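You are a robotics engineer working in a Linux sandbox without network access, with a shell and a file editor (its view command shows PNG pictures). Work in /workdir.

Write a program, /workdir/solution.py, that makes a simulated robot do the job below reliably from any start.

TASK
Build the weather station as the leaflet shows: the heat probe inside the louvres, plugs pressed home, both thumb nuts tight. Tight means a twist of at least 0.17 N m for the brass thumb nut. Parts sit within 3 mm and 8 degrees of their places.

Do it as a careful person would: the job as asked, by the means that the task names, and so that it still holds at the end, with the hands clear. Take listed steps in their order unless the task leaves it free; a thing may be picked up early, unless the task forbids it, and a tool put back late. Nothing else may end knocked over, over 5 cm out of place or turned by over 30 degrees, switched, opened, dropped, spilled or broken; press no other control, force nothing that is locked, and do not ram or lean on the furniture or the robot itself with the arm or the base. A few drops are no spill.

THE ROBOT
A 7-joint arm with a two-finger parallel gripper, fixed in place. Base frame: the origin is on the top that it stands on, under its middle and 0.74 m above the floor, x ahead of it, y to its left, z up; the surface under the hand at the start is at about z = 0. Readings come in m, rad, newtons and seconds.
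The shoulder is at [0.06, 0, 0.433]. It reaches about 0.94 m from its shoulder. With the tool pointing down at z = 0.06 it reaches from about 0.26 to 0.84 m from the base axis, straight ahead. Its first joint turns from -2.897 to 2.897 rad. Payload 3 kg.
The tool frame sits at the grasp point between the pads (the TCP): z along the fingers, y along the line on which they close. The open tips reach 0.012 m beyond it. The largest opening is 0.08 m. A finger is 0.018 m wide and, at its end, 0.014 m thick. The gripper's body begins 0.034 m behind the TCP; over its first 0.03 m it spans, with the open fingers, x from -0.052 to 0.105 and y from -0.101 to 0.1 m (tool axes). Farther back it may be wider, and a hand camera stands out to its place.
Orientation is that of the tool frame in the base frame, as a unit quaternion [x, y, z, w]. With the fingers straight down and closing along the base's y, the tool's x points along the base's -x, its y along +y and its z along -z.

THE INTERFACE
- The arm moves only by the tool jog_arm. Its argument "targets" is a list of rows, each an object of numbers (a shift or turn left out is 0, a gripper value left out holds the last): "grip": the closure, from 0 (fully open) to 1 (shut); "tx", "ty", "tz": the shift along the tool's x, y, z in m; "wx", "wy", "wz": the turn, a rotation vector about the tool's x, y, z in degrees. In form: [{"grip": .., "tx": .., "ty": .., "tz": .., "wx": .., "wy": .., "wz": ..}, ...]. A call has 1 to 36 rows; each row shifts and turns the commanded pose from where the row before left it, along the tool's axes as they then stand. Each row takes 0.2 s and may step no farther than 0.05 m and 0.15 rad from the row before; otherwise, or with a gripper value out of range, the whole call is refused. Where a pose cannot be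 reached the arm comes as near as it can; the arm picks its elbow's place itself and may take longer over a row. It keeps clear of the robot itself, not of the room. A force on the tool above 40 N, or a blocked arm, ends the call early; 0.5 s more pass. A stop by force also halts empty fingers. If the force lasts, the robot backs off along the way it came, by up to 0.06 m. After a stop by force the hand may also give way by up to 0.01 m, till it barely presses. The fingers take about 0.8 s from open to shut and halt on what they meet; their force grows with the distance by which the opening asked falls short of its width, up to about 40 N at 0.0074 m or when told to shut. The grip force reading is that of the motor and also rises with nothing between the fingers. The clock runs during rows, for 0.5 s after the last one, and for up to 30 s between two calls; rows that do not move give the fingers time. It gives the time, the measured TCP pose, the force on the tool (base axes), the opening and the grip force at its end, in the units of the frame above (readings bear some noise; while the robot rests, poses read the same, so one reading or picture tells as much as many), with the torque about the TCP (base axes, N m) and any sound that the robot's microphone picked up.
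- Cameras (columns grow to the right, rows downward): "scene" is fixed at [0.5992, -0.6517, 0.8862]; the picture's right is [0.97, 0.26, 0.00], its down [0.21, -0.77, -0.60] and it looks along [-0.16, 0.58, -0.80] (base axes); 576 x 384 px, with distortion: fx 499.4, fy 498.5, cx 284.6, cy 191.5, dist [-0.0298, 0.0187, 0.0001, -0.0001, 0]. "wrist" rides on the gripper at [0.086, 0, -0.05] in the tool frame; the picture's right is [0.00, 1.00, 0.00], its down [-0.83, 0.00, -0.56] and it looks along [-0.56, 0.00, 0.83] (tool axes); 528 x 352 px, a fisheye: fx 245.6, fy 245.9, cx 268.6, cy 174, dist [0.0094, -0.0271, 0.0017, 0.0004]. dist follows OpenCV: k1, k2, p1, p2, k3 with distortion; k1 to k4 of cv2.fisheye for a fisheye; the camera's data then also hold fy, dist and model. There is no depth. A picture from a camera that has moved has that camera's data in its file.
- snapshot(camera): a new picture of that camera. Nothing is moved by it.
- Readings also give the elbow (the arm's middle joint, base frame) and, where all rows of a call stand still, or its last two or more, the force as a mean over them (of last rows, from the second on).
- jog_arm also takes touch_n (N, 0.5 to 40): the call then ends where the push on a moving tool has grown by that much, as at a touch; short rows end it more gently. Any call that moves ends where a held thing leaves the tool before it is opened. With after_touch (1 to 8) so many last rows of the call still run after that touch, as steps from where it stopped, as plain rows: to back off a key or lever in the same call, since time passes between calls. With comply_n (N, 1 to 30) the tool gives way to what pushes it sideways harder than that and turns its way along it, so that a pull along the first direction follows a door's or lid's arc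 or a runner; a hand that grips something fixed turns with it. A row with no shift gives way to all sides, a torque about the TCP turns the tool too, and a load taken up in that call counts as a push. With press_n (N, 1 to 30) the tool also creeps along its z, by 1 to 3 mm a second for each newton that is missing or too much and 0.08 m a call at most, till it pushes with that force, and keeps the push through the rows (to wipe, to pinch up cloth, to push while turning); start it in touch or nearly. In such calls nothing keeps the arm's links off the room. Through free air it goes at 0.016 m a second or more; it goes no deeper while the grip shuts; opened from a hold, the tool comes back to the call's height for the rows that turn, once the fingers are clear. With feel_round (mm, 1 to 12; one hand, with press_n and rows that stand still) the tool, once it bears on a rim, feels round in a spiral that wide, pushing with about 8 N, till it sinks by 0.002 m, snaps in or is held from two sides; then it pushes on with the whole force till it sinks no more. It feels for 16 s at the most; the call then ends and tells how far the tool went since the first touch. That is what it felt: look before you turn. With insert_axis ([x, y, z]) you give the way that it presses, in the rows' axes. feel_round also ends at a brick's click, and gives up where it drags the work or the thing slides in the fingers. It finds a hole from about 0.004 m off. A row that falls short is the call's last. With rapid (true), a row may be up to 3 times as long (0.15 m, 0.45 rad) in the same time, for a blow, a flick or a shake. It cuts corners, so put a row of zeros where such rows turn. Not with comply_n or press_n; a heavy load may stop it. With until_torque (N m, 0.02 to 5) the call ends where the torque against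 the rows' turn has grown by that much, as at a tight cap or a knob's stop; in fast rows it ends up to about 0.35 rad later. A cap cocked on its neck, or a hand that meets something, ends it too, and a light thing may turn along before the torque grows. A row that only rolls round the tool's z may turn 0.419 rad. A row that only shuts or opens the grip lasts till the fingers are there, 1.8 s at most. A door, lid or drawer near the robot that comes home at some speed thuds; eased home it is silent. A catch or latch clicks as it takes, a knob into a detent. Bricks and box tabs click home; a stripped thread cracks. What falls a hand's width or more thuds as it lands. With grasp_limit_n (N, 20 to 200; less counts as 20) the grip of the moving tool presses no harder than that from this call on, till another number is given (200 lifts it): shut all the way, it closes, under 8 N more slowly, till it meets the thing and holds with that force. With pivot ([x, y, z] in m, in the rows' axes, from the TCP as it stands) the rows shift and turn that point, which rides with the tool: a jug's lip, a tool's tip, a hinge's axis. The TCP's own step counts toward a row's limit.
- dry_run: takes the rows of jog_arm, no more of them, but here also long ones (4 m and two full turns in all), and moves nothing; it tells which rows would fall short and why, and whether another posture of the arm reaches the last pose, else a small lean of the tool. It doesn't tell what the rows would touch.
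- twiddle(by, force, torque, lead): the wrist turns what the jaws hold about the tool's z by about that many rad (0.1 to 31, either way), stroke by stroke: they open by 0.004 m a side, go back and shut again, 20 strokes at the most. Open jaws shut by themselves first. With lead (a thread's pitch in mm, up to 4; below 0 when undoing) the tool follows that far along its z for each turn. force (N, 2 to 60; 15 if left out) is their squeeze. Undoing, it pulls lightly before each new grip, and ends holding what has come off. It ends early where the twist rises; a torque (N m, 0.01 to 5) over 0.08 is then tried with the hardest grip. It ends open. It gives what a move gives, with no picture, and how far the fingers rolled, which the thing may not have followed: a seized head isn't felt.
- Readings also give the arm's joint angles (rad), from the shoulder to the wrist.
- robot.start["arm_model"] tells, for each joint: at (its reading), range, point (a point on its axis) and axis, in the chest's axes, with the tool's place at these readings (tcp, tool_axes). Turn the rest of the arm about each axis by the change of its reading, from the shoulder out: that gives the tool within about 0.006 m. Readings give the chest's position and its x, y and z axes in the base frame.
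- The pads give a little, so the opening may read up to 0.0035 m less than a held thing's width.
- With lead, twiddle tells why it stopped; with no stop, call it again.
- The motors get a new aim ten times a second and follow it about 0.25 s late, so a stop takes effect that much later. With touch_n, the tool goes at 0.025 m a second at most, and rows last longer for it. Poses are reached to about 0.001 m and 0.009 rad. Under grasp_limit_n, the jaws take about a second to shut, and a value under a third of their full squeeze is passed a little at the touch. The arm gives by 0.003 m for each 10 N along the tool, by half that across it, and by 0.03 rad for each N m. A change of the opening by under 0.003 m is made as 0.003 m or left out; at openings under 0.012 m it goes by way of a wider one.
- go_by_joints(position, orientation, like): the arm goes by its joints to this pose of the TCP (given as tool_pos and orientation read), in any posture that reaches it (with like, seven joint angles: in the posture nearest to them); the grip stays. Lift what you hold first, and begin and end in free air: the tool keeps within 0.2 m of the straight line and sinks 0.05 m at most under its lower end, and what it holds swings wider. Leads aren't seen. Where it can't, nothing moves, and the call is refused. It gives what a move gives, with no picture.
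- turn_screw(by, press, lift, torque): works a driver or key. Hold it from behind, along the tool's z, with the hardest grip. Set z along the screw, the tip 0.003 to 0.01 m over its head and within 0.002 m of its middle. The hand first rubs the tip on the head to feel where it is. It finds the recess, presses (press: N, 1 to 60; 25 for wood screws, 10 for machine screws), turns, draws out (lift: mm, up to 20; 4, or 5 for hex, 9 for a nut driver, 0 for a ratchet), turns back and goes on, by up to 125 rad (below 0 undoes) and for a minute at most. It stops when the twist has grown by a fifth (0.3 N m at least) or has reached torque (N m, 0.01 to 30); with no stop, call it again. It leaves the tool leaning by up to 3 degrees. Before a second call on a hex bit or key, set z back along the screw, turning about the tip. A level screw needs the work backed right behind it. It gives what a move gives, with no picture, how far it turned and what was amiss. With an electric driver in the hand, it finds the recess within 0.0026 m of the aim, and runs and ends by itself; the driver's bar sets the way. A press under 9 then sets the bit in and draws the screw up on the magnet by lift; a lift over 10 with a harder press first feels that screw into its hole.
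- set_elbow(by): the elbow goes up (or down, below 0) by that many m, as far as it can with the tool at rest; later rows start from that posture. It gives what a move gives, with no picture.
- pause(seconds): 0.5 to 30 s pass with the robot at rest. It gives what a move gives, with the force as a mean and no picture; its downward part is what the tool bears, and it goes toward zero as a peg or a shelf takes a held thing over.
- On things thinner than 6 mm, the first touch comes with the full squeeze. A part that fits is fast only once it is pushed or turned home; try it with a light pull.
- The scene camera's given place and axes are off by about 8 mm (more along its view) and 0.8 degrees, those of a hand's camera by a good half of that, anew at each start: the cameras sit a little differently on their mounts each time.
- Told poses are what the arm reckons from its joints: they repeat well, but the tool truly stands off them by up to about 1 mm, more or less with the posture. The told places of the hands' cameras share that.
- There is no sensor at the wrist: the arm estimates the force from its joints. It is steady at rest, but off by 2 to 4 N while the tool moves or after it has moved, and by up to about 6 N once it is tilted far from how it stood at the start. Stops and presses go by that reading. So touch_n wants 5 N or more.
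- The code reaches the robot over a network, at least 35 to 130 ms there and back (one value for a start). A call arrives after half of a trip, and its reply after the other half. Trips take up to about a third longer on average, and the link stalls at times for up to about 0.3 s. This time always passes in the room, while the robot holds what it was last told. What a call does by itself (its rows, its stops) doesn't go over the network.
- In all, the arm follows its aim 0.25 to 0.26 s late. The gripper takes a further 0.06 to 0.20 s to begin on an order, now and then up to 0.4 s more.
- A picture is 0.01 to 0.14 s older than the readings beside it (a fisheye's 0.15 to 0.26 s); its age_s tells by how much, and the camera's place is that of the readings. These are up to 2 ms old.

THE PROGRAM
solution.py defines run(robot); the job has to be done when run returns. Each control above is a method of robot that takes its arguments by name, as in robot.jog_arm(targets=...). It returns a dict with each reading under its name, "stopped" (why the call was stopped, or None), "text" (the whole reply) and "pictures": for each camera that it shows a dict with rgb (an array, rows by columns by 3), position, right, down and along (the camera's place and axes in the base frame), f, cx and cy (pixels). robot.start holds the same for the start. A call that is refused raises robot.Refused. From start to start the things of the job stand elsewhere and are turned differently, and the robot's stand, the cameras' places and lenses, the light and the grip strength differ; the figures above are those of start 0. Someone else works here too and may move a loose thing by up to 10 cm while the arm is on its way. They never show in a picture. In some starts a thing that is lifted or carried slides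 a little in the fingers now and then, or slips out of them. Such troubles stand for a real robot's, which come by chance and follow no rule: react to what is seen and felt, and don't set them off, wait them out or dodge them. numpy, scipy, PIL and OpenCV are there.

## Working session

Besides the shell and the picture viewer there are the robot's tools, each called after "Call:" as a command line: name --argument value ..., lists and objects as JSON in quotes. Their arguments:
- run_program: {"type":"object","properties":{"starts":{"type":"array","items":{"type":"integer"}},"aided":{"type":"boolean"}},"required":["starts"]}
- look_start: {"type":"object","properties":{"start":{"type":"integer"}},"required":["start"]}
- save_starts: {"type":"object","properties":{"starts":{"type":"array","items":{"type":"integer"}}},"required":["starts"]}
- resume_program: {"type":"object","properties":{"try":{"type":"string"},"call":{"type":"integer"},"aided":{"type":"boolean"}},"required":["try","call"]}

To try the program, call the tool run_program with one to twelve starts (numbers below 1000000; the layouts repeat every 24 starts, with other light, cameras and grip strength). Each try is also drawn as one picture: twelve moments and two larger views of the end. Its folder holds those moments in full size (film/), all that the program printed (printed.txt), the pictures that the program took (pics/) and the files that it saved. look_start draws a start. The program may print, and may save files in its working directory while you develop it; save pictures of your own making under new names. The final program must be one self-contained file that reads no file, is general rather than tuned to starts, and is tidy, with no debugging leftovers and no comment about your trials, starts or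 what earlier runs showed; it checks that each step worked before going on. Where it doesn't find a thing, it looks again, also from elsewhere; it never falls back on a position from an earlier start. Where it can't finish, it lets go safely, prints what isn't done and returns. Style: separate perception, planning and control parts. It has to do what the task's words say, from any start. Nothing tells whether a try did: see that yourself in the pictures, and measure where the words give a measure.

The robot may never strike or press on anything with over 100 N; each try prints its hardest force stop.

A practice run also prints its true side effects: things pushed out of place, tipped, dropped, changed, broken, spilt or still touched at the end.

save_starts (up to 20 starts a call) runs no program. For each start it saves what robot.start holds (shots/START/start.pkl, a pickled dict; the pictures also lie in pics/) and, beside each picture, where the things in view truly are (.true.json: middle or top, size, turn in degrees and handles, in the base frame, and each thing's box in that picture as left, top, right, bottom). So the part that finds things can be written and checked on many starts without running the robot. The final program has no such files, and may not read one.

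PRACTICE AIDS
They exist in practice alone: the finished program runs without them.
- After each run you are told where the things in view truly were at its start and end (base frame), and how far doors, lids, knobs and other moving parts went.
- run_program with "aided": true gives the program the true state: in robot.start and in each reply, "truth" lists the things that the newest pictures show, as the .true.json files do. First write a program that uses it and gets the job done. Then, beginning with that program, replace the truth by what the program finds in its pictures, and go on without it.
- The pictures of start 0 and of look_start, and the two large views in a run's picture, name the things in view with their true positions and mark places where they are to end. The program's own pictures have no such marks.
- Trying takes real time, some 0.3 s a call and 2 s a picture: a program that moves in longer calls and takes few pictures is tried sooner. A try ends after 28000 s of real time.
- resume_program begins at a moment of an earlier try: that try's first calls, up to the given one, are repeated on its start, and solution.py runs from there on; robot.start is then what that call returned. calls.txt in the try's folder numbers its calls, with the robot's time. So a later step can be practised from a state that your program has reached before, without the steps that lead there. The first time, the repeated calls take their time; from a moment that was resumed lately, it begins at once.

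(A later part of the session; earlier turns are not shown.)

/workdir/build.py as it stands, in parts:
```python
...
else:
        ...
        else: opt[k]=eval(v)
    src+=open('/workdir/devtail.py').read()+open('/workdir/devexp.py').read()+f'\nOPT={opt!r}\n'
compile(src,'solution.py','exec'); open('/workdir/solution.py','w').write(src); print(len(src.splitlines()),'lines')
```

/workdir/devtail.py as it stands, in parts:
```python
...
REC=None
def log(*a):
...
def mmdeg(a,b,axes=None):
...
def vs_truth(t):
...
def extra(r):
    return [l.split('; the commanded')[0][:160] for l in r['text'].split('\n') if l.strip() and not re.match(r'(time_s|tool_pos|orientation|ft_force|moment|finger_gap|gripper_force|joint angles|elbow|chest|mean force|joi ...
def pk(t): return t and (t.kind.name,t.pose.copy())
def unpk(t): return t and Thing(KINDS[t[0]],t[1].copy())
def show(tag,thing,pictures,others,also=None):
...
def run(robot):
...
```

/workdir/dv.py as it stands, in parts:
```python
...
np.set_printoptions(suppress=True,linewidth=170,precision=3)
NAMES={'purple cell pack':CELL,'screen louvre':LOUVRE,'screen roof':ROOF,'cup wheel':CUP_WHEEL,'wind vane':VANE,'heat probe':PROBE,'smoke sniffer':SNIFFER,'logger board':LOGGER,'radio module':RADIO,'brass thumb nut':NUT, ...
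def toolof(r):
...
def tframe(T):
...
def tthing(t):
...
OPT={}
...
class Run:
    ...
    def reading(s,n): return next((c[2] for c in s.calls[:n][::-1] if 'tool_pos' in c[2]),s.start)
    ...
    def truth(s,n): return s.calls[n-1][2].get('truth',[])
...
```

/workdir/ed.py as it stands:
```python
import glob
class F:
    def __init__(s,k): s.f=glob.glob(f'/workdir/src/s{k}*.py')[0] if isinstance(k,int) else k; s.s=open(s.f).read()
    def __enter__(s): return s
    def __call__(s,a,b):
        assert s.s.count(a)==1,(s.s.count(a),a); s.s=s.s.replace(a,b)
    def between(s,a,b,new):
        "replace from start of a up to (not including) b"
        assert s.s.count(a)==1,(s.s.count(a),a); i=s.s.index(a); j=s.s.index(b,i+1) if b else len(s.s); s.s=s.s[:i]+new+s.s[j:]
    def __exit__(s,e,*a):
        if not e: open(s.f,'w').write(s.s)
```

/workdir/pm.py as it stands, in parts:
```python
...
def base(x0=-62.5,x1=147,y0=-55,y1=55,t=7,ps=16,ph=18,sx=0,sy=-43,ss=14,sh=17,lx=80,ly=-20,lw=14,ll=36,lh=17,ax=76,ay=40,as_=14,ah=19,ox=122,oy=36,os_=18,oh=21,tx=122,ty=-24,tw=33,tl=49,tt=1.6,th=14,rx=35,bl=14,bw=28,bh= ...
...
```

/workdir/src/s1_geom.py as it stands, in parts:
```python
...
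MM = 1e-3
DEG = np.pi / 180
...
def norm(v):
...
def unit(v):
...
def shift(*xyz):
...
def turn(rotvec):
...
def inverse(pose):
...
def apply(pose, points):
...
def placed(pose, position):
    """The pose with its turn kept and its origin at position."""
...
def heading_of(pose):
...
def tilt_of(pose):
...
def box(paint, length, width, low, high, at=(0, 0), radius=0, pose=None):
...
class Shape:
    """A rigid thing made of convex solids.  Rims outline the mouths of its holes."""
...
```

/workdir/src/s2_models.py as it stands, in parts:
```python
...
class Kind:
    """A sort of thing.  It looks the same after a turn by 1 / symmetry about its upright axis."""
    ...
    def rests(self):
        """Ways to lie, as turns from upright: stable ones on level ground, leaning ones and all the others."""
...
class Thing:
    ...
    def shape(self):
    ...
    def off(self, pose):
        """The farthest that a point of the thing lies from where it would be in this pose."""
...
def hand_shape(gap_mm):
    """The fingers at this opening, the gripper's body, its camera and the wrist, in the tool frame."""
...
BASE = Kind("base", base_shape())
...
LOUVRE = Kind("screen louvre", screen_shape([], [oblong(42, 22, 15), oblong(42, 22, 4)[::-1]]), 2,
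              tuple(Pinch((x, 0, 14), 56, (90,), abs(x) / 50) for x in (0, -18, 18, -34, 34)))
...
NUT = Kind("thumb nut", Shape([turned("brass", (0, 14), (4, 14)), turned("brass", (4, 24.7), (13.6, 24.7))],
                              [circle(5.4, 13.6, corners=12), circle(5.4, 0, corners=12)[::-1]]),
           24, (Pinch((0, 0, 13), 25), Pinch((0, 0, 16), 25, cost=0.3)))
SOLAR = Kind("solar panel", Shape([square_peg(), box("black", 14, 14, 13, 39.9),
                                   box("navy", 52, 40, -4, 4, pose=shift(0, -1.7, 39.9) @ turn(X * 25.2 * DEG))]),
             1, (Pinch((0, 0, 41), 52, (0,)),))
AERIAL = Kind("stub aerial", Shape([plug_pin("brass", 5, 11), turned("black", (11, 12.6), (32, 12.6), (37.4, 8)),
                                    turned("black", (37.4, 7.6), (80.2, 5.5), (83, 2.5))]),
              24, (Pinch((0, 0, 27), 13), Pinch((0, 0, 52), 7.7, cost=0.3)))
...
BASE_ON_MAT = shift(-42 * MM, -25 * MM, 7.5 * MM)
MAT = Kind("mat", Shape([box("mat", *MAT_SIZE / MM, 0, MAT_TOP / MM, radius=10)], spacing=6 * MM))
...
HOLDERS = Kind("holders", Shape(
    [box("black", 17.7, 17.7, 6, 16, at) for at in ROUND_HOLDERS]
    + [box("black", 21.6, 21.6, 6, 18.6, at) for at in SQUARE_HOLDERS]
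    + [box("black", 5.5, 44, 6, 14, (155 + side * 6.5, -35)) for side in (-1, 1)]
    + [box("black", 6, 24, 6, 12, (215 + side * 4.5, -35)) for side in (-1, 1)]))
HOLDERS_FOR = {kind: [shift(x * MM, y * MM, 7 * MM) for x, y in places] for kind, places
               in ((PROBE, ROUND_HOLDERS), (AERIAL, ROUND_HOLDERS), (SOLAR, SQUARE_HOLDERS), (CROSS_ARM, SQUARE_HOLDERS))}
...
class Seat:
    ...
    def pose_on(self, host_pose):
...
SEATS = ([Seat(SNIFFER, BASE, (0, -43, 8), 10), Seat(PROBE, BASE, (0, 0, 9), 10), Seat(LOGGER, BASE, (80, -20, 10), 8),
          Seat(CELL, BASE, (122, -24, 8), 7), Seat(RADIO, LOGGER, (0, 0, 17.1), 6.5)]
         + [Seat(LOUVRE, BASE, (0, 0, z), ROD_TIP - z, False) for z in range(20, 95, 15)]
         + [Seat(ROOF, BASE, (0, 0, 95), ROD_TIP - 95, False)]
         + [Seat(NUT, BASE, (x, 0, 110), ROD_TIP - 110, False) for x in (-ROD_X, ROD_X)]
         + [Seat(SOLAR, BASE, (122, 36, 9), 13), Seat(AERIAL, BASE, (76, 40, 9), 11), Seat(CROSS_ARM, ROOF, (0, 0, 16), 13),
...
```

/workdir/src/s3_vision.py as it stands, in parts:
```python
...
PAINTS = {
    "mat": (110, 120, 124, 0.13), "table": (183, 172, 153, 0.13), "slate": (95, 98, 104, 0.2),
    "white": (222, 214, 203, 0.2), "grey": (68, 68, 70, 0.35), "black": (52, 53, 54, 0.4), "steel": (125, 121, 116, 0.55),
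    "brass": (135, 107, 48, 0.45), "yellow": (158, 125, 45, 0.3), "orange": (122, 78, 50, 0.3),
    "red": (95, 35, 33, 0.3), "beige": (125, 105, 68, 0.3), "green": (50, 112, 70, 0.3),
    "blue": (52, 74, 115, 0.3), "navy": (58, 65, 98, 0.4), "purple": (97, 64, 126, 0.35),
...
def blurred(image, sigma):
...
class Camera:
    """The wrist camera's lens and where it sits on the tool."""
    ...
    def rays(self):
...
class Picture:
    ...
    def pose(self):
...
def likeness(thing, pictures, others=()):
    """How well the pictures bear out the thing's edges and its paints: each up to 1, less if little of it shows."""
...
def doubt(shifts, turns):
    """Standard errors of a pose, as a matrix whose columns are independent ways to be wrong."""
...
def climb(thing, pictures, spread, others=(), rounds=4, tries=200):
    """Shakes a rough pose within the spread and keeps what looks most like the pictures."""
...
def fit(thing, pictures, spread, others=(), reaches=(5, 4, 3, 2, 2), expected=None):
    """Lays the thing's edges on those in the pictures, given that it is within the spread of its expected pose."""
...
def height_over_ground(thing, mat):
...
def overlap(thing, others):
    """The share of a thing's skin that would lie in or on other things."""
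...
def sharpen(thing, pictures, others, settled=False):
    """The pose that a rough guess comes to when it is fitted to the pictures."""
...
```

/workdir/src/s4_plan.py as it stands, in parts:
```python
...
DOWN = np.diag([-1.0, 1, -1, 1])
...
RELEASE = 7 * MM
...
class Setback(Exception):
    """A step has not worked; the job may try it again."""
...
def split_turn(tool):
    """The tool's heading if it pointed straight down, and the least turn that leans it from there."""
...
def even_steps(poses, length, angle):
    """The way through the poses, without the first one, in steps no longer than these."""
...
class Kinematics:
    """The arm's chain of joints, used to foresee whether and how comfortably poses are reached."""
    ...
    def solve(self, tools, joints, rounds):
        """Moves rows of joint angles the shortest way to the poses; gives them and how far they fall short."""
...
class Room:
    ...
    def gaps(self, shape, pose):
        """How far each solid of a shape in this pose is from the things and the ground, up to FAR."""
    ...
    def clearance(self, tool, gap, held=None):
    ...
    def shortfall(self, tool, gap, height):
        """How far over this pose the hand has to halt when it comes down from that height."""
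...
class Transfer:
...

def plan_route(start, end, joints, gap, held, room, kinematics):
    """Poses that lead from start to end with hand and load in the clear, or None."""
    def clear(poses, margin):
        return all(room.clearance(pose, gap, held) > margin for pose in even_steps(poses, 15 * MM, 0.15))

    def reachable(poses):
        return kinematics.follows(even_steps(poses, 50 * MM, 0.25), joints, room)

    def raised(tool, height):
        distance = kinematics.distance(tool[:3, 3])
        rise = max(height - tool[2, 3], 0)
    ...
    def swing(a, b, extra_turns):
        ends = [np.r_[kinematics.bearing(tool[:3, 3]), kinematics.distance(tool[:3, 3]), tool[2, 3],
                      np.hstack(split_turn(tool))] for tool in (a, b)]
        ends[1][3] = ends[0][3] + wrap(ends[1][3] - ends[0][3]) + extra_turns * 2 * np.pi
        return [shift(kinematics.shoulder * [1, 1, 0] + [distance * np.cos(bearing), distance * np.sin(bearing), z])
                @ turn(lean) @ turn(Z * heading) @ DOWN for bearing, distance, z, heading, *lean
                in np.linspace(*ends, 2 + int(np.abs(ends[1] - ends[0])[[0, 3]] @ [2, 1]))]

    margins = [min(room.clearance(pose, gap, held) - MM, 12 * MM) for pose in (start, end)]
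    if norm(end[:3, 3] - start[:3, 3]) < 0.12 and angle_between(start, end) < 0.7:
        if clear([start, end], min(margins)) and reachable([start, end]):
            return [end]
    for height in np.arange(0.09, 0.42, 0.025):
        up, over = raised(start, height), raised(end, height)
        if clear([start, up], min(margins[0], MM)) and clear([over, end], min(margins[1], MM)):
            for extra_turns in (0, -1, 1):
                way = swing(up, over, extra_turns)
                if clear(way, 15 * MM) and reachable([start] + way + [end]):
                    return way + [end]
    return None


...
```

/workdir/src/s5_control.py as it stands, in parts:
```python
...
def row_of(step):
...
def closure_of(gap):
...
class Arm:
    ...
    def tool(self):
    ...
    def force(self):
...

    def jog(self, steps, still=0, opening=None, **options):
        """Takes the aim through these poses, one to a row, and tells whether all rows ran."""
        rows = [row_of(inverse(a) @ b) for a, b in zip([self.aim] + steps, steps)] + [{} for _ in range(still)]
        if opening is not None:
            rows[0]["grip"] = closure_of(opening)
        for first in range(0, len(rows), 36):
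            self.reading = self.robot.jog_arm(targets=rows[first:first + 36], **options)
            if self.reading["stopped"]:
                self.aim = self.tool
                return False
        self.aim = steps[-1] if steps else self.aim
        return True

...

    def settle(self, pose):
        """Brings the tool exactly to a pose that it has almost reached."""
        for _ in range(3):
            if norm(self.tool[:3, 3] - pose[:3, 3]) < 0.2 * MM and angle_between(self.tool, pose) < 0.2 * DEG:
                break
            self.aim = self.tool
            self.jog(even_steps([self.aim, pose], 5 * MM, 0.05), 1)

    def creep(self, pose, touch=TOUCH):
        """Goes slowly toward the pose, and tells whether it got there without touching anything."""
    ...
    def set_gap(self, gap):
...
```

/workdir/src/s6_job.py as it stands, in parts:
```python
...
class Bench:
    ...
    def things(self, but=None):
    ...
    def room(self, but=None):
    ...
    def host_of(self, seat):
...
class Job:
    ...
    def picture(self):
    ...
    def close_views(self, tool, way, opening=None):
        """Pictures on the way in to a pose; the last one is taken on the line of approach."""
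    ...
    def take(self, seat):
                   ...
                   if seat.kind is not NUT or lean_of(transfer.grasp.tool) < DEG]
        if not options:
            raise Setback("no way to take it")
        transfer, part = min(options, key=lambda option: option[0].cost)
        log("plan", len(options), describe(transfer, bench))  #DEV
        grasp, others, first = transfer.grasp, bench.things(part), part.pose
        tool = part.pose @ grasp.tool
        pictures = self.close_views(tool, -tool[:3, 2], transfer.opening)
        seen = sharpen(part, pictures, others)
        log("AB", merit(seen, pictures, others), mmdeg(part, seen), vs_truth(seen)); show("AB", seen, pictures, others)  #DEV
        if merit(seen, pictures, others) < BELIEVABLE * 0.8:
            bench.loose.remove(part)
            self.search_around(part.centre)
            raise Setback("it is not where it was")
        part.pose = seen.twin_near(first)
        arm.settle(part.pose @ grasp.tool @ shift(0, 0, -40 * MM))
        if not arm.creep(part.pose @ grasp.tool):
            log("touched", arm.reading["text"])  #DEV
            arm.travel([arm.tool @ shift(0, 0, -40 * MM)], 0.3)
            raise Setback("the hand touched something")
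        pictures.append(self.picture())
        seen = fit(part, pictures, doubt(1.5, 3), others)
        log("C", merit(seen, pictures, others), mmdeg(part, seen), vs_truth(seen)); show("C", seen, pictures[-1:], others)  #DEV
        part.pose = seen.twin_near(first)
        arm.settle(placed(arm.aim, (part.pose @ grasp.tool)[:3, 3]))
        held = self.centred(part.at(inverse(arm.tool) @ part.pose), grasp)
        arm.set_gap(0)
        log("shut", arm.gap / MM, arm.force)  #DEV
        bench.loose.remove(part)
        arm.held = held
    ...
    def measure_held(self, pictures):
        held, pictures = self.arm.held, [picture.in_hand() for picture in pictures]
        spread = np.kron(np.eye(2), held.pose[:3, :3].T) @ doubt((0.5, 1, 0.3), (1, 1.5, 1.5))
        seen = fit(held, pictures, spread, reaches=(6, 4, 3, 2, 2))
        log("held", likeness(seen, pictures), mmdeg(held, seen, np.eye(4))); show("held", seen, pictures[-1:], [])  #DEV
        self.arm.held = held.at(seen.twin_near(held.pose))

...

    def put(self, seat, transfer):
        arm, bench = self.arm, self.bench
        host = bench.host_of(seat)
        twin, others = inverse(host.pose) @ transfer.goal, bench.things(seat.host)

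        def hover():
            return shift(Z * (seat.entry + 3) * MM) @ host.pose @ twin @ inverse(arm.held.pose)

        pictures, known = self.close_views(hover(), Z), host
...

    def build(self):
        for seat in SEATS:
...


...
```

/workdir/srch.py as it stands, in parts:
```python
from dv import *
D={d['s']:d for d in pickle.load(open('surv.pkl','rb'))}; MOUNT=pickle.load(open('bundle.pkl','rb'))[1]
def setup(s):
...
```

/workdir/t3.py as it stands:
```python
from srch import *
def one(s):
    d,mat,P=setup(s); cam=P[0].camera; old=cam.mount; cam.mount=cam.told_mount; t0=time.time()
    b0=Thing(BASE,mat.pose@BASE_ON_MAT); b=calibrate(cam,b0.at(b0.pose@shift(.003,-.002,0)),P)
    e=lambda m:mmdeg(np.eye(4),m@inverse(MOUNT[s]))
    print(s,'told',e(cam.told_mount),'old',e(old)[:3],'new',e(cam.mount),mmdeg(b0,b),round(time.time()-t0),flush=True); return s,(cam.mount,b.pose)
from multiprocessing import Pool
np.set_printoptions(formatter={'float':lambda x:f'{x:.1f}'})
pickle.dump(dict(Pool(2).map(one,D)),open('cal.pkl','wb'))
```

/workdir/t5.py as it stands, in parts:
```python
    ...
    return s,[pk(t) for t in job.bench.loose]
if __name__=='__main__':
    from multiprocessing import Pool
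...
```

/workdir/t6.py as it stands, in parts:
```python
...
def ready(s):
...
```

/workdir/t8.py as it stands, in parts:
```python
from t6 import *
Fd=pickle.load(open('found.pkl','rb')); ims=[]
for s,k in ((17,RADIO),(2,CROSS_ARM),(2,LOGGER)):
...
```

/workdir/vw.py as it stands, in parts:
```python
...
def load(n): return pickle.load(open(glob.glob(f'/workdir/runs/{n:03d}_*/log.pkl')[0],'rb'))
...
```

```bash
cd /workdir && python - <<'E'
from ed import F
with F(4) as r:
    r('''def plan_route(start, end, joints, gap, held, room, kinematics):
    """Poses that lead from start to end with hand and load in the clear, or None."""
    def clear(poses, margin):''','''def plan_route(start, end, joints, gaps, held, room, kinematics):
    """Poses that lead from start to end with hand and load in the clear, or None.

    From the first of these poses on, the fingers may go from the first gap to the second.
    """
    def clear(poses, margin, gap=max(gaps)):''')
    r('''    margins = [min(room.clearance(pose, gap, held) - MM, 12 * MM) for pose in (start, end)]
''','''    margins = [min(room.clearance(pose, gap, held) - MM, 12 * MM) for pose, gap in zip((start, end), gaps)]
    if margins[1] < 0:
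        return None
''')
    r('''        if clear([start, end], min(margins)) and reachable([start, end]):
            return [end]''','''        if clear([start, end], max(min(margins), 0)) and reachable([start, end]):
            return [start, end]''')
    r('clear([start, up], min(margins[0], MM)) and clear([over, end], min(margins[1], MM))','clear([start, up], min(margins[0], 3 * MM), gaps[0]) and clear([over, end], min(margins[1], 3 * MM), gaps[1])')
with F(5) as r:
    r.between('    def jog(','    def settle','''    def heard(self, sound):
        return any(line.startswith("heard") and sound in line for line in self.reading["text"].splitlines())

    def jog(self, steps, still=0, opening=None, opening_row=0, **options):
        """Takes the aim through these poses, one to a row, and tells whether all rows ran."""
        rows = [row_of(inverse(a) @ b) for a, b in zip([self.aim] + steps, steps)] + [{} for _ in range(still)]
        if opening is not None:
            rows[opening_row]["grip"] = closure_of(opening)
        for first in range(0, len(rows), 36):
            self.reading = self.robot.jog_arm(targets=rows[first:first + 36], **options)
            if self.reading["stopped"]:
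                self.aim = self.tool
                return False
        self.aim = steps[-1] if steps else self.aim
        return True

    def travel(self, poses, pace=1.0, opening=None):
        """Goes through free air and makes up for what the arm falls short.  The gap changes after the first pose."""
        for _ in range(3):
            self.aim = self.tool
            first, rest = (even_steps(leg, pace * 45 * MM, pace * 0.14) for leg in ([self.aim, poses[0]], poses))
            if not self.jog(first + rest, 2, opening, len(first) + 1):
                raise Setback("the move was stopped: " + self.reading["stopped"])
            poses, pace, miss = poses[-1:], 0.3, norm(self.tool[:3, 3] - poses[-1][:3, 3])
            if miss > 25 * MM:
                raise Setback("the arm fell short")
            if miss < 2 * MM and (opening is None or abs(self.gap - opening) < 3 * MM):
                break

''')
with F(6) as r:
    r('''        seen = sharpen(part, pictures, others)
''','''        stowed = any(part.off(bench.mat.pose @ holder) < 4 * MM for holder in HOLDERS_FOR.get(part.kind, ()))
        spread = doubt((1.5, 1.5, 0.4), (0.3, 0.3, 1)) if stowed else doubt(1.5, 3)
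        seen = fit(part, pictures, spread, others) if stowed else sharpen(part, pictures, others)
''')
    r('seen = fit(part, pictures, doubt(1.5, 3), others)','seen = fit(part, pictures, spread, others)')
    r('''        seen = fit(held, pictures, spread, reaches=(6, 4, 3, 2, 2))
        log("held", likeness(seen, pictures), mmdeg(held, seen, np.eye(4))); show("held", seen, pictures[-1:], [])  #DEV''','''        hand = [Thing(Kind("hand", hand_shape(round(self.arm.gap / MM + 2))), np.eye(4))]
        seen = fit(held, pictures, spread, hand, (6, 4, 3, 2, 2))
        log("held", likeness(seen, pictures, hand)[0], mmdeg(held, seen, np.eye(4))); show("held", seen, pictures[-1:], [])  #DEV''')
    r.between('    def put(self','    def build(','''    def track_base(self, pictures):
        bench = self.bench
        others, spread = bench.things(BASE), doubt((2, 2, 0.7), (0.05, 0.05, 1.5))
        seen = fit(bench.base, pictures, spread, others)
        if likeness(seen, pictures, others)[0] < 0.35:
            log("base lost", likeness(seen, pictures, others))  #DEV
            seen = fit(climb(bench.base, pictures, doubt((6, 6, 0.1), (0.01, 0.01, 6)), others, 6, 800), pictures, spread, others)
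        log("base", likeness(seen, pictures, others)[0], mmdeg(bench.base, seen))  #DEV
        if likeness(seen, pictures, others)[0] > 0.3:
            bench.base = seen

    def locate_seat(self, seat, twin, pictures):
        bench = self.bench
        self.track_base(pictures)
        host = known = bench.host_of(seat)
        if seat.host is not BASE:
            host = fit(host, pictures, doubt(1.5, 1.5), bench.things(seat.host))
            log("host", likeness(host, pictures, bench.things(seat.host))[0], mmdeg(known, host))  #DEV
        show("host", Thing(seat.kind, host.pose @ twin), pictures, bench.things(seat.host), host)  #DEV
        return host.pose @ twin

    def put(self, seat, transfer):
        arm, bench = self.arm, self.bench
        twin, goal = inverse(bench.host_of(seat).pose) @ transfer.goal, transfer.goal

        def hover():
            return shift(Z * (seat.entry + 3) * MM) @ goal @ inverse(arm.held.pose)

        pictures = self.close_views(hover(), Z)
        goal = self.locate_seat(seat, twin, pictures)
        self.measure_held(pictures)
        for attempt in range(3):
            arm.aim = arm.tool
            arm.creep(hover(), 12)
            pictures = pictures[:2 * (not attempt)] + [self.picture()]
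            goal = self.locate_seat(seat, twin, pictures)
            self.measure_held(pictures)
            arm.settle(hover())
            if experiment(self, seat, transfer, goal, attempt): break  #DEV
        arm.set_gap(transfer.grasp.width + RELEASE)
        log("released", extra(arm.reading))  #DEV
        arm.held = None
        arm.aim = arm.tool
        arm.creep(shift(Z * 45 * MM) @ arm.tool, 15)
        pictures = [self.picture()]
        self.track_base(pictures)
        part = Thing(seat.kind, bench.host_of(seat).pose @ twin)
        seen = fit(part, pictures, doubt((0.5, 0.5, 3), 2), bench.things())
        log("after", likeness(seen, pictures, bench.things()), mmdeg(part, seen), vs_truth(part)); show("after", seen, pictures, bench.things())  #DEV
        bench.built[seat] = inverse(bench.base.pose) @ part.pose

''')
open('devexp.py','w').write('''
def experiment(job,seat,transfer,goal,attempt):
    arm=job.arm; base=job.bench.base.pose; mode=int(abs(REC.start['tool_pos'][2])*1e4)%2
    def st(tag):
        P=arm.tool@arm.held.pose
        log('  ',tag,((P[:3,3]-goal[:3,3])@base[:3,:3]/MM).round(1),'F',(arm.force@base[:3,:3]).round(1),*(['M',round(arm.reading['moment'][2],2),'gap',arm.gap/MM]*(seat.kind is NUT)),extra(arm.reading) or '')
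        return (P[2,3]-goal[2,3])/MM
    st('hover'); end=goal@inverse(arm.held.pose); arm.aim=top=arm.tool
    down=[float(v) for v in -arm.tool[2,:3]]
    if seat.kind is LOUVRE:
        h=job.bench.room().shortfall(end,transfer.grasp.width+RELEASE,seat.entry*MM); end=shift(Z*h)@end; log('shortfall',h/MM)
    target=placed(arm.aim,np.r_[end[:2,3],end[2,3]-MM*(seat.kind is not LOUVRE)])
    for i in range(3):
        ok=arm.creep(target,10 if seat.kind is not NUT else 7); h=st('creep'); snap=arm.heard('snap')
        if ok or arm.force[2]>6 or snap: break
    if h>seat.entry-3 and attempt:
        arm.jog([],8,press_n=15,feel_round=4,insert_axis=down); h=st('feel'); snap|=arm.heard('snap')
        if not seat.plug: arm.creep(placed(arm.aim,np.r_[arm.aim[:2,3],end[2,3]])); h=st('creep2')
    if seat.plug:
        for i in range(20):
            if snap or arm.force[2]>27 or h<-2: break
            arm.jog([shift(-Z*1.2*MM)@arm.aim],2); h=st('step'); snap=arm.heard('snap')
        arm.jog([shift(Z*max(arm.force[2],0)*0.2*MM)@arm.aim],2); st('ease')
        if not snap and h<2:
            for i in range(3): arm.jog([shift(Z*1.2*MM)@arm.aim],2); st('pull')
            arm.jog([shift(-Z*3.6*MM)@arm.aim],2)
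        return snap or h<2
    if seat.kind is not NUT: return h<seat.entry-5
    if seat.kind is NUT:
        mode=(mode+(seat.at[0]>0))%2
        axis=goal[:3,3]; hd=split_turn(inverse(base)@arm.tool)[0]; mid=np.round(hd/np.pi)*np.pi
        arm.aim=arm.tool; arm.set_gap(33*MM)
        at=lambda a:shift(axis[0],axis[1],z)@turn(Z*(heading_of(base)+mid+a*DEG))@DOWN
        nut=Thing(NUT,arm.tool@arm.held.pose); held=arm.held; z=top[2,3]-(seat.entry+3-h)*MM
        for i in range(40):
            arm.travel([at(42)]); arm.settle(at(42))
            if i%3==0 or mode:
                arm.held=None; p=job.picture(); arm.held=held; job.track_base([p]); base=job.bench.base.pose; goal=seat.pose_on(base); axis=goal[:3,3]
                nut=fit(nut.at(placed(goal,np.r_[axis[:2],nut.pose[2,3]])),[p],doubt((.3,.3,4),1),job.bench.things(),(8,5,3,2))
                log('nut',i,(nut.pose[2,3]-goal[2,3])/MM,vs_truth(nut)); show('nut',nut,[p],job.bench.things()); z=max(nut.pose[2,3],goal[2,3])+15*MM; arm.settle(at(42))
            if mode:
                arm.reading=arm.robot.twiddle(by=1.4 if i<3 else 6.28,force=15,torque=0.22,lead=1); st('twiddle'); log('head',split_turn(inverse(base)@arm.tool)[0]/DEG)
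                if arm.reading['stopped'] or i>12: break
            else:
                arm.set_gap(0); st('shut'); ok=arm.jog([at(42-10.5*k) for k in range(1,9)],until_torque=0.25,press_n=8); st('stroke'); log('head',split_turn(inverse(base)@arm.tool)[0]/DEG)
                if not ok: break
                arm.aim=arm.tool; arm.set_gap(33*MM)
        return True
''')
E
python build.py
```

```text
1870 lines
```

Call:
run_program --starts '[1,2,4,7]' --aided true

```text
start 1: the program ran to its end; ended at 0 s after 1 calls; force stops 0; side effects: none; picture: runs/014_start1/film.png
truly, at the start (base frame, m): purple cell pack middle [0.703, 0.146, 0.016], turned 60.0 degrees; screen louvre middle [0.197, 0.205, 0.014], turned 0.0 degrees; screen louvre middle [0.197, 0.3, 0.014], turned 0.0 degrees; screen louvre middle [0.151, 0.476, 0.009], turned -161.0 degrees; screen louvre middle [0.31, 0.136, 0.011], turned 72.0 degrees; screen louvre middle [0.309, 0.368, 0.014], turned 90.0 degrees; screen roof middle [0.42, 0.41, 0.021], turned 0.0 degrees; cup wheel middle [0.747, 0.388, 0.022], turned 146.0 degrees; wind vane middle [0.657, 0.374, 0.022], turned 90.0 degrees; heat probe middle [0.625, 0.195, 0.039], turned 0.0 degrees; smoke sniffer middle [0.582, 0.117, 0.013], turned 105.0 degrees; logger board middle [0.63, 0.275, 0.019], turned 0.0 degrees; radio module middle [0.622, 0.327, 0.014], turned 76.0 degrees; brass thumb nut middle [0.492, 0.142, 0.008], turned 46.0 degrees; brass thumb nut middle [0.444, 0.056, 0.007], turned 156.0 degrees; cross arm middle [0.56, 0.41, 0.037], turned 0.0 degrees
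truly, at the end (base frame, m): purple cell pack middle [0.703, 0.146, 0.016], turned 60.0 degrees; screen louvre middle [0.197, 0.205, 0.014], turned 0.0 degrees; screen louvre middle [0.197, 0.3, 0.014], turned 0.0 degrees; screen louvre middle [0.151, 0.476, 0.009], turned -161.0 degrees; screen louvre middle [0.31, 0.136, 0.011], turned 72.0 degrees; screen louvre middle [0.309, 0.368, 0.014], turned 90.0 degrees; screen roof middle [0.42, 0.41, 0.021], turned 0.0 degrees; cup wheel middle [0.747, 0.388, 0.022], turned 146.0 degrees; wind vane middle [0.657, 0.374, 0.022], turned 90.0 degrees; heat probe middle [0.625, 0.195, 0.039], turned 0.0 degrees; smoke sniffer middle [0.582, 0.117, 0.013], turned 105.0 degrees; logger board middle [0.63, 0.275, 0.019], turned 0.0 degrees; radio module middle [0.622, 0.327, 0.014], turned 76.0 degrees; brass thumb nut middle [0.492, 0.142, 0.008], turned 46.0 degrees; brass thumb nut middle [0.444, 0.056, 0.007], turned 156.0 degrees; cross arm middle [0.56, 0.41, 0.037], turned 0.0 degrees
             ~~~^^^^^^^^^^^^^^^^^^^^^^^^^^^^^^^^^^^^^^^^^^
  File "solution.py", line 1544, in go
    route = plan_route(arm.tool, tool, arm.joints, max(arm.gap, opening or 0), arm.held, self.bench.room(), self.kinematics)
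  File "solution.py", line 1356, in plan_route
    def clear(poses, margin, gap=max(gaps)):
                                 ~~~^^^^^^
TypeError: 'float' object is not iterable

start 2: the program ran to its end; ended at 0 s after 1 calls; force stops 0; side effects: none; picture: runs/014_start2/film.png
truly, at the start (base frame, m): purple cell pack middle [0.6, 0.078, 0.011], turned -73.0 degrees; screen louvre middle [0.197, 0.205, 0.014], turned 0.0 degrees; screen louvre middle [0.197, 0.3, 0.014], turned 0.0 degrees; screen louvre middle [0.197, 0.395, 0.014], turned 0.0 degrees; screen louvre middle [0.309, 0.23, 0.014], turned 90.0 degrees; screen louvre middle [0.299, 0.392, 0.014], turned -99.0 degrees; screen roof middle [0.42, 0.41, 0.021], turned 0.0 degrees; cup wheel middle [0.732, 0.386, 0.022], turned 37.0 degrees; wind vane middle [0.622, 0.354, 0.022], turned 114.0 degrees; heat probe middle [0.625, 0.195, 0.039], turned 0.0 degrees; smoke sniffer middle [0.547, 0.087, 0.013], turned -6.0 degrees; logger board middle [0.63, 0.275, 0.019], turned 0.0 degrees; radio module middle [0.68, 0.239, 0.014], turned -148.0 degrees; brass thumb nut middle [0.391, 0.075, 0.007], turned 59.0 degrees; brass thumb nut middle [0.443, 0.195, 0.013], turned 30.0 degrees; cross arm middle [0.56, 0.41, 0.037], turned 0.0 degrees
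truly, at the end (base frame, m): purple cell pack middle [0.6, 0.078, 0.011], turned -73.0 degrees; screen louvre middle [0.197, 0.205, 0.014], turned 0.0 degrees; screen louvre middle [0.197, 0.3, 0.014], turned 0.0 degrees; screen louvre middle [0.197, 0.395, 0.014], turned 0.0 degrees; screen louvre middle [0.309, 0.23, 0.014], turned 90.0 degrees; screen louvre middle [0.299, 0.392, 0.014], turned -99.0 degrees; screen roof middle [0.42, 0.41, 0.021], turned 0.0 degrees; cup wheel middle [0.732, 0.386, 0.022], turned 37.0 degrees; wind vane middle [0.622, 0.354, 0.022], turned 114.0 degrees; heat probe middle [0.625, 0.195, 0.039], turned 0.0 degrees; smoke sniffer middle [0.547, 0.087, 0.013], turned -6.0 degrees; logger board middle [0.63, 0.275, 0.019], turned 0.0 degrees; radio module middle [0.68, 0.239, 0.014], turned -148.0 degrees; brass thumb nut middle [0.391, 0.075, 0.007], turned 59.0 degrees; brass thumb nut middle [0.443, 0.195, 0.013], turned 30.0 degrees; cross arm middle [0.56, 0.41, 0.037], turned 0.0 degrees
             ~~~^^^^^^^^^^^^^^^^^^^^^^^^^^^^^^^^^^^^^^^^^^
  File "solution.py", line 1544, in go
    route = plan_route(arm.tool, tool, arm.joints, max(arm.gap, opening or 0), arm.held, self.bench.room(), self.kinematics)
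  File "solution.py", line 1356, in plan_route
    def clear(poses, margin, gap=max(gaps)):
                                 ~~~^^^^^^
TypeError: 'float' object is not iterable

start 4: the program ran to its end; ended at 0 s after 1 calls; force stops 0; side effects: none; picture: runs/014_start4/film.png
truly, at the start (base frame, m): purple cell pack middle [0.512, -0.351, 0.011], turned 134.0 degrees; screen louvre middle [0.214, 0.076, 0.014], turned -45.0 degrees; screen louvre middle [0.3, 0.158, 0.014], turned -156.0 degrees; screen louvre middle [0.404, 0.239, 0.011], turned 44.0 degrees; screen louvre middle [0.296, 0.001, 0.014], turned -130.0 degrees; screen louvre middle [0.408, 0.112, 0.014], turned 45.0 degrees; screen roof middle [0.516, 0.064, 0.021], turned -45.0 degrees; cup wheel middle [0.735, -0.184, 0.022], turned -148.0 degrees; wind vane middle [0.647, -0.139, 0.022], turned 91.0 degrees; heat probe middle [0.509, -0.233, 0.039], turned -45.0 degrees; smoke sniffer middle [0.417, -0.13, 0.019], turned 68.0 degrees; logger board middle [0.569, -0.18, 0.019], turned -45.0 degrees; radio module middle [0.597, -0.24, 0.013], turned -134.0 degrees; brass thumb nut middle [0.569, -0.296, 0.013], turned -137.0 degrees; brass thumb nut middle [0.284, -0.139, 0.007], turned 156.0 degrees; cross arm middle [0.615, -0.035, 0.037], turned -45.0 degrees
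truly, at the end (base frame, m): purple cell pack middle [0.512, -0.351, 0.011], turned 134.0 degrees; screen louvre middle [0.214, 0.076, 0.014], turned -45.0 degrees; screen louvre middle [0.3, 0.158, 0.014], turned -156.0 degrees; screen louvre middle [0.404, 0.239, 0.011], turned 44.0 degrees; screen louvre middle [0.296, 0.001, 0.014], turned -130.0 degrees; screen louvre middle [0.408, 0.112, 0.014], turned 45.0 degrees; screen roof middle [0.516, 0.064, 0.021], turned -45.0 degrees; cup wheel middle [0.735, -0.184, 0.022], turned -148.0 degrees; wind vane middle [0.647, -0.139, 0.022], turned 91.0 degrees; heat probe middle [0.509, -0.233, 0.039], turned -45.0 degrees; smoke sniffer middle [0.417, -0.13, 0.019], turned 68.0 degrees; logger board middle [0.569, -0.18, 0.019], turned -45.0 degrees; radio module middle [0.597, -0.24, 0.013], turned -134.0 degrees; brass thumb nut middle [0.569, -0.296, 0.013], turned -137.0 degrees; brass thumb nut middle [0.284, -0.139, 0.007], turned 156.0 degrees; cross arm middle [0.615, -0.035, 0.037], turned -45.0 degrees
             ~~~^^^^^^^^^^^^^^^^^^^^^^^^^^^^^^^^^^^^^^^^^^
  File "solution.py", line 1544, in go
    route = plan_route(arm.tool, tool, arm.joints, max(arm.gap, opening or 0), arm.held, self.bench.room(), self.kinematics)
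  File "solution.py", line 1356, in plan_route
    def clear(poses, margin, gap=max(gaps)):
                                 ~~~^^^^^^
TypeError: 'float' object is not iterable

start 7: the program ran to its end; ended at 0 s after 1 calls; force stops 0; side effects: none; picture: runs/014_start7/film.png
truly, at the start (base frame, m): purple cell pack middle [0.37, -0.317, 0.011], turned 164.0 degrees; screen louvre middle [0.21, -0.075, 0.008], turned -54.0 degrees; screen louvre middle [0.281, 0.144, 0.014], turned -45.0 degrees; screen louvre middle [0.347, 0.308, 0.011], turned 124.0 degrees; screen louvre middle [0.31, 0.015, 0.014], turned 45.0 degrees; screen louvre middle [0.42, 0.14, 0.014], turned 35.0 degrees; screen roof middle [0.516, 0.064, 0.021], turned -45.0 degrees; cup wheel middle [0.753, -0.232, 0.022], turned -132.0 degrees; wind vane middle [0.7, -0.103, 0.022], turned 48.0 degrees; heat probe middle [0.509, -0.233, 0.039], turned -45.0 degrees; smoke sniffer middle [0.631, -0.355, 0.019], turned 43.0 degrees; logger board middle [0.569, -0.18, 0.019], turned -45.0 degrees; radio module middle [0.558, -0.035, 0.014], turned -4.0 degrees; brass thumb nut middle [0.29, -0.172, 0.007], turned -167.0 degrees; brass thumb nut middle [0.383, -0.233, 0.007], turned 125.0 degrees; cross arm middle [0.615, -0.035, 0.037], turned -45.0 degrees
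truly, at the end (base frame, m): purple cell pack middle [0.37, -0.317, 0.011], turned 164.0 degrees; screen louvre middle [0.21, -0.075, 0.008], turned -54.0 degrees; screen louvre middle [0.281, 0.144, 0.014], turned -45.0 degrees; screen louvre middle [0.347, 0.308, 0.011], turned 124.0 degrees; screen louvre middle [0.31, 0.015, 0.014], turned 45.0 degrees; screen louvre middle [0.42, 0.14, 0.014], turned 35.0 degrees; screen roof middle [0.516, 0.064, 0.021], turned -45.0 degrees; cup wheel middle [0.753, -0.232, 0.022], turned -132.0 degrees; wind vane middle [0.7, -0.103, 0.022], turned 48.0 degrees; heat probe middle [0.509, -0.233, 0.039], turned -45.0 degrees; smoke sniffer middle [0.631, -0.355, 0.019], turned 43.0 degrees; logger board middle [0.569, -0.18, 0.019], turned -45.0 degrees; radio module middle [0.558, -0.035, 0.014], turned -4.0 degrees; brass thumb nut middle [0.29, -0.172, 0.007], turned -167.0 degrees; brass thumb nut middle [0.383, -0.233, 0.007], turned 125.0 degrees; cross arm middle [0.615, -0.035, 0.037], turned -45.0 degrees
             ~~~^^^^^^^^^^^^^^^^^^^^^^^^^^^^^^^^^^^^^^^^^^
  File "solution.py", line 1544, in go
    route = plan_route(arm.tool, tool, arm.joints, max(arm.gap, opening or 0), arm.held, self.bench.room(), self.kinematics)
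  File "solution.py", line 1356, in plan_route
    def clear(poses, margin, gap=max(gaps)):
                                 ~~~^^^^^^
TypeError: 'float' object is not iterable
```

```bash
cd /workdir && python - <<'E'
from ed import F
with F(6) as r:
    r('max(arm.gap, opening or 0), arm.held, self.bench.room(), self.kinematics)','(arm.gap, opening or arm.gap), arm.held, self.bench.room(),\n                           self.kinematics)')
    r('1 if len(route) > 1 else 0.4','1 if len(route) > 2 else 0.4')
E
cat > fake.py <<'E'
"""offline stand-in robot: python fake.py START [key=value]; quick=1 skips survey; drop=N drops part at Nth carry; move=N shoves part"""
from dv import *
import dv
exec(compile(open('devexp.py').read(),'devexp.py','exec'),dv.__dict__)
def layout(s):
    T=[]
    for u in sum([tr.truth(int(d.split('/')[-1])) for d in glob.glob('shots/*') if int(d.split('/')[-1])%24==s%24],[])+sum([d['T'] for d in pickle.load(open('surv.pkl','rb')) if d['s']==s%24],[]):
        if u['name'] in NAMES and 'centre' in u and not any(v['name']==u['name'] and norm(np.subtract(v['centre'],u['centre']))<.02 for v in T): T.append(u)
    mat=Thing(MAT,tframe(T)@shift(-0.15,0.115,0)); L=[unpk(f) for f in pickle.load(open('found.pkl','rb')).get(s%24,[]) if f[0] in ('solar panel',) or f[0] in('logger board',) ]
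    L+=[tthing(u) for u in T if NAMES[u['name']] not in [l.kind for l in L]]
    for k,at in ((AERIAL,(90,-122,7)),(SOLAR,(280,-5,7)),(NUT,(0,-115,6)),(NUT,(-90,-115,6)),(LOUVRE,(-278,-10,6)),(LOUVRE,(-278,-105,6))):
        if sum(l.kind is k for l in L)<sum(q.kind is k for q in SEATS): L.append(Thing(k,mat.pose@shift(np.array(at)*MM)))
    return mat,L
class Fake:
    offline=True
    class Refused(Exception): pass
    def __init__(s,n):
        s.start=pickle.load(open(f'shots/{n}/start.pkl','rb')); s.mat,s.L=layout(n); s.base=Thing(BASE,s.mat.pose@BASE_ON_MAT); s.T=s.A=toolof(s.start); s.kin=Kinematics(s.start)
        s.q=np.array([s.start['joint angles']]); s.gap=.08; s.held=None; s.t=0; s.cam=Camera(s.start['pictures']['wrist'],s.T); s.start['pictures']['wrist']=s.snapshot('wrist')['pictures']['wrist']; s.F=0; s.fast=set(); s.carries=0; s.rng=np.random.default_rng(OPT.get('seed',0)); s.turns={}
    def snapshot(s,camera):
        C=s.T@s.cam.mount; rays=s.cam.rays; zb=np.full(rays.shape[:2],9.); im=np.zeros(rays.shape,np.float32)+PAINTS['table'][:3]; g=s.gap/MM
        pads=Shape([box(p,17.5,o-i,-5,11.1,(0,sd*(g+i+o)/2)) for sd in(-1,1) for p,i,o in(("black",0,8.9),("white",8.9,14.1))])
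        for sh,P in [(t.shape,t.pose) for t in s.L+[s.mat,s.base,Thing(HOLDERS,s.mat.pose)]]+[(pads,s.T)]:
            V=inverse(P)@C; e=V[:3,3]
            for so in sh.solids:
                c=apply(inverse(V),so.centre); m=np.nonzero(rays@np.float32(unit(c))>(np.sqrt(1-(so.radius/norm(c))**2) if so.radius<norm(c) else -1)); r=rays[m]@np.float32(V[:3,:3].T)
                rate=r@np.float32(so.normals.T); re_=np.float32(so.offsets-so.normals@e)/(rate+1e-12); en=np.where(rate<0,re_,0); f=en.argmax(1); en=en.max(1,initial=0); ok=(en<np.where(rate>0,re_,9).min(1))&(en<zb[m])&(en>0)
                col=np.outer(0.8+0.2*(so.normals[f]@P[2,:3]),PAINTS[so.paint][:3]); hit=e+r*en[:,None]
                for rim in sh.rims: col[np.all((hit>rim.min(0)-1e-4)&(hit<rim.max(0)+1e-4),1)&(norm(hit-rim.mean(0))<norm(rim[0]-rim.mean(0)))]*=.4
                m=(m[0][ok],m[1][ok]); zb[m]=en[ok]; im[m]=col[ok]
        d=dict(s.start['pictures']['wrist'],rgb=np.uint8(np.clip(blurred(im,.8)+np.random.randn(*im.shape)*1.5,0,255)),position=C[:3,3],right=C[:3,0],down=C[:3,1],along=C[:3,2])
        return dict(pictures={'wrist':d},text='',stopped=None)
    def seat(s,t):
        for q in SEATS:
            if q.kind is t.kind:
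                P=q.pose_on(s.base.pose if q.host is BASE else [l for l in s.L if l.kind is q.host][0].pose)
                if norm(P[:2,3]-t.pose[:2,3])<.0025 and not any(l is not t and norm(l.pose[:3,3]-P[:3,3])<.003 for l in s.L): return q,P[2,3]+(t.kind is NUT)*max(.005-s.turns.get(t,0)/6283,0)
        return None,None
    def reply(s,stop=None,heard=''):
        return dict(time_s=s.t,tool_pos=list(s.T[:3,3]),orientation=list(Rotation.from_matrix(s.T[:3,:3]).as_quat()),ft_force=[0,0,s.F],moment=[0,0,0],finger_gap=s.gap,gripper_force=0,stopped=stop,text=heard and 'heard: '+heard,pictures={},**{'joint angles':list(s.q[0])})
    def fall(s,t):
        R=sum([t.kind.rests[g] for g in('upright','stable')],[])
        while 1:
            t.pose=placed(turn(Z*s.rng.uniform(0,7))@R[s.rng.integers(len(R))],t.pose[:3,3]+s.rng.normal(size=3)*.02); t.pose[2,3]-=height_over_ground(t,s.mat)
            if not overlap(t,[l for l in s.L+[s.base] if l is not t]): break
        print('  FAKE: dropped',t.kind.name,t.centre,tilt_of(t.pose)/DEG)
    def jog_arm(s,targets,touch_n=40,until_torque=None,press_n=None,**o):
        assert 1<=len(targets)<=36; heard=''; import json; json.dumps([targets,o])
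        for r in targets:
            v=np.array([r.get(k,0) for k in('tx','ty','tz','wx','wy','wz')],float); v[3:]*=DEG; assert norm(v[:3])<=.05 and norm(v[3:])<=(.15 if np.any(v[:5]) else .419),r
            s.t+=.2; s.A=s.A@shift(v[:3])@turn(v[3:]); s.T=s.A; s.q,sh=s.kin.solve(s.T[None],s.q,25); s.F=0
            if sh[0]>.003: print('  FAKE: short',sh)
            if 'grip' in r:
                g=.08*(1-r['grip'])
                if s.held and g>s.gap+.001:
                    t=s.held[0]; s.held=None; q,z=s.seat(t); t.pose[2,3]=z if q else t.pose[2,3]-height_over_ground(t,s.mat)
                if not s.held:
                    for t in s.L:
                        c=apply(inverse(s.T)@t.pose,t.shape.cloud); c=c[(abs(c[:,0])<.009)&(c[:,2]>-.005)&(c[:,2]<.011)&(abs(c[:,1])<s.gap/2+.001),1]
                        if len(c) and np.ptp(c)>g: g=np.ptp(c)-.0007; s.held=(t,shift(0,-(c.max()+c.min())/2,0)@inverse(s.T)@t.pose); s.carries+=1; s.way=0; break
                    s.gap=g
            if s.held:
                t=s.held[0]; t.pose=s.T@s.held[1]; q,z=s.seat(t); s.way+=norm(v[:3])
                if q and (t.pose[2,3]<z or t in s.fast):
                    s.F=(z-t.pose[2,3])*3200; s.T=shift(Z*(z-t.pose[2,3]))@s.T; t.pose[2,3]=z
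                    if q.plug and t not in s.fast and s.F>12: s.fast.add(t); heard='snap'
                    if abs(s.F)>touch_n: s.A=s.T; return s.reply('touch',heard)
                if q and t.kind is NUT and t.pose[2,3]<z+.002:
                    s.turns[t]=s.turns.get(t,0)+v[5]
                    if s.turns[t]>31.4 and until_torque: return s.reply('the torque rose')
                if s.carries in np.ravel(OPT.get('drop',-1)) and s.way>.12: s.fall(t); s.held=None; s.gap=0; return s.reply('the held thing left the tool','thud')
        return s.reply(None,heard)
    def twiddle(s,**k): s.held=None; return s.reply('twist')
    def pause(s,seconds): return s.reply()
if __name__=='__main__':
    OPT.update({a.split('=')[0]:eval(a.split('=')[1]) for a in sys.argv[2:]}); R=Fake(int(sys.argv[1]))
    if 'quick' in OPT:
        built={}
        for i,q in enumerate(SEATS[:OPT['quick']]):
            t=[l for l in R.L if l.kind is q.kind and l not in built.values()][0]; t.pose=q.pose_on(R.base.pose if q.host is BASE else [l for l in R.L if l.kind is q.host][0].pose); built[i]=t
        OPT['state']=base64.b64encode(pickle.dumps(dict(mat=pk(R.mat),base=pk(R.base),loose=[pk(t) for t in R.L if t not in built.values()],built={i:inverse(R.base.pose)@t.pose for i,t in built.items()},mount=R.cam.mount,told=R.cam.mount,gains=R.cam.gains)))
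    for k in np.ravel(OPT.get('move',[])):
        t=[l for l in R.L if l.kind is SEATS[k].kind][0]; P=t.pose
        while t.pose is P or overlap(t,[l for l in R.L+[R.base] if l is not t]): t.pose=shift(*unit(R.rng.normal(size=2))*.09,0)@P; t.pose[2,3]-=height_over_ground(t,R.mat)
    run(R)
E
(timeout 550 python fake.py 1 stop=1 > o0.txt 2>&1 &) ; timeout 550 python fake.py 2 quick=0 > o1.txt 2>&1; tail -5 o0.txt; grep -c . o1.txt; grep "=====\|SETB\|plan\|FAKE" o1.txt | cut -c1-110; tail -12 o1.txt
```

```text
48 50s released []
50 53s base 0.76 [0. 0.1 -0. 0. 0. -0.]
50 53s after [0.71 0.82] [0. 0. -0.8 0.3 -0.5 -0.] 
50 53s ===== 1 heat probe real 86 cpu 86
50 53s END real 86 cpu 86
437
0 0s ===== 0 smoke sniffer real 0 cpu 1
0 0s plan 799 cost 0.80 w 19 open 31 head 90 pitch -10 at [0. 0. 17.]
25 23s ===== 1 heat probe real 12 cpu 12
25 23s plan 222 cost 2.05 w 14 open 26 head 90 pitch 40 at [0. 0. 35.]
49 49s ===== 2 logger board real 23 cpu 24
49 49s plan 22 cost 1.51 w 52 open 58 head 0 pitch 10 at [0. 0. 20.]
73 70s ===== 3 cell pack real 30 cpu 30
73 70s plan 6 cost 2.97 w 44 open 56 head -180 pitch 20 at [0. 0. 20.]
100 98s ===== 4 radio module real 36 cpu 36
100 98s plan 13 cost 1.61 w 18 open 30 head 0 pitch 10 at [0. 0. 20.]
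126 123s ===== 5 screen louvre real 43 cpu 42
126 123s plan 386 cost 1.62 w 56 open 68 head 0 pitch 0 at [0. 0. 14.]
146 143s ===== 6 screen louvre real 54 cpu 53
146 143s plan 266 cost 1.16 w 56 open 68 head -0 pitch 0 at [0. 0. 14.]
166 165s ===== 7 screen louvre real 63 cpu 62
166 165s plan 172 cost 1.23 w 56 open 68 head 0 pitch 0 at [0. 0. 14.]
186 185s ===== 8 screen louvre real 71 cpu 70
186 185s plan 72 cost 1.33 w 56 open 68 head 0 pitch 0 at [-18. 0. 14.]
206 207s ===== 9 screen louvre real 77 cpu 76
206 207s plan 42 cost 1.84 w 56 open 68 head -0 pitch -10 at [18. 0. 14.]
226 234s ===== 10 screen roof real 85 cpu 84
226 234s plan 10 cost 1.39 w 20 open 32 head 90 pitch 20 at [0. 0. 27.]
245 252s ===== 11 thumb nut real 92 cpu 90
245 252s plan 784 cost 0.87 w 25 open 37 head 30 pitch 0 at [0. 0. 16.]
369 371s ===== 12 thumb nut real 115 cpu 114
369 371s plan 672 cost 0.86 w 25 open 37 head 30 pitch 0 at [0. 0. 16.]
394 390s ===== 13 solar panel real 124 cpu 123
394 390s plan 6 cost 1.29 w 52 open 64 head 90 pitch 30 at [0. 0. 41.]
418 417s ===== 14 stub aerial real 130 cpu 129
418 417s plan 599 cost 0.76 w 8 open 20 head -0 pitch 20 at [0. 0. 52.]
442 438s ===== 15 cross arm real 143 cpu 142
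442 438s plan 22 cost 0.29 w 14 open 26 head 0 pitch 0 at [0. 0. 39.]
466 457s ===== 16 wind vane real 149 cpu 148
466 457s plan 108 cost 0.33 w 16 open 28 head 135 pitch 10 at [0. 0. 22.]
490 479s ===== 17 cup wheel real 158 cpu 156
490 479s plan 292 cost 0.55 w 16 open 28 head -0 pitch 10 at [0. 0. 26.]
506 496s host 0.74 [0.1 0.2 0.2 -0.7 -0.1 0.]
506 496s held 0.60 [0. 0. -0. 0. -0. 0.]
507 497s  hover [0. 0. 15.] F [0. 0. 0.] 
508 498s  creep [-0. -0. 0.4] F [0. 0. 4.6] 
509 498s  step [-0. 0. 0.4] F [0. 0. 8.5] 
510 499s  ~ ['heard: snap']
510 499s  step [-0. 0. 0.4] F [0. 0. 12.3] ['heard: snap']
511 500s  ease [-0. 0. 0.4] F [0. 0. 4.4] 
512 500s released []
514 502s base 0.61 [-1. -0.1 0.8 0. -0. -0.1]
514 502s after [0.73 0.87] [-1. 0.7 -0.1 0.3 -0.6 0.3] 
514 502s END real 169 cpu 167
```

```bash
cd /workdir && python build.py
```

```text
1871 lines
```

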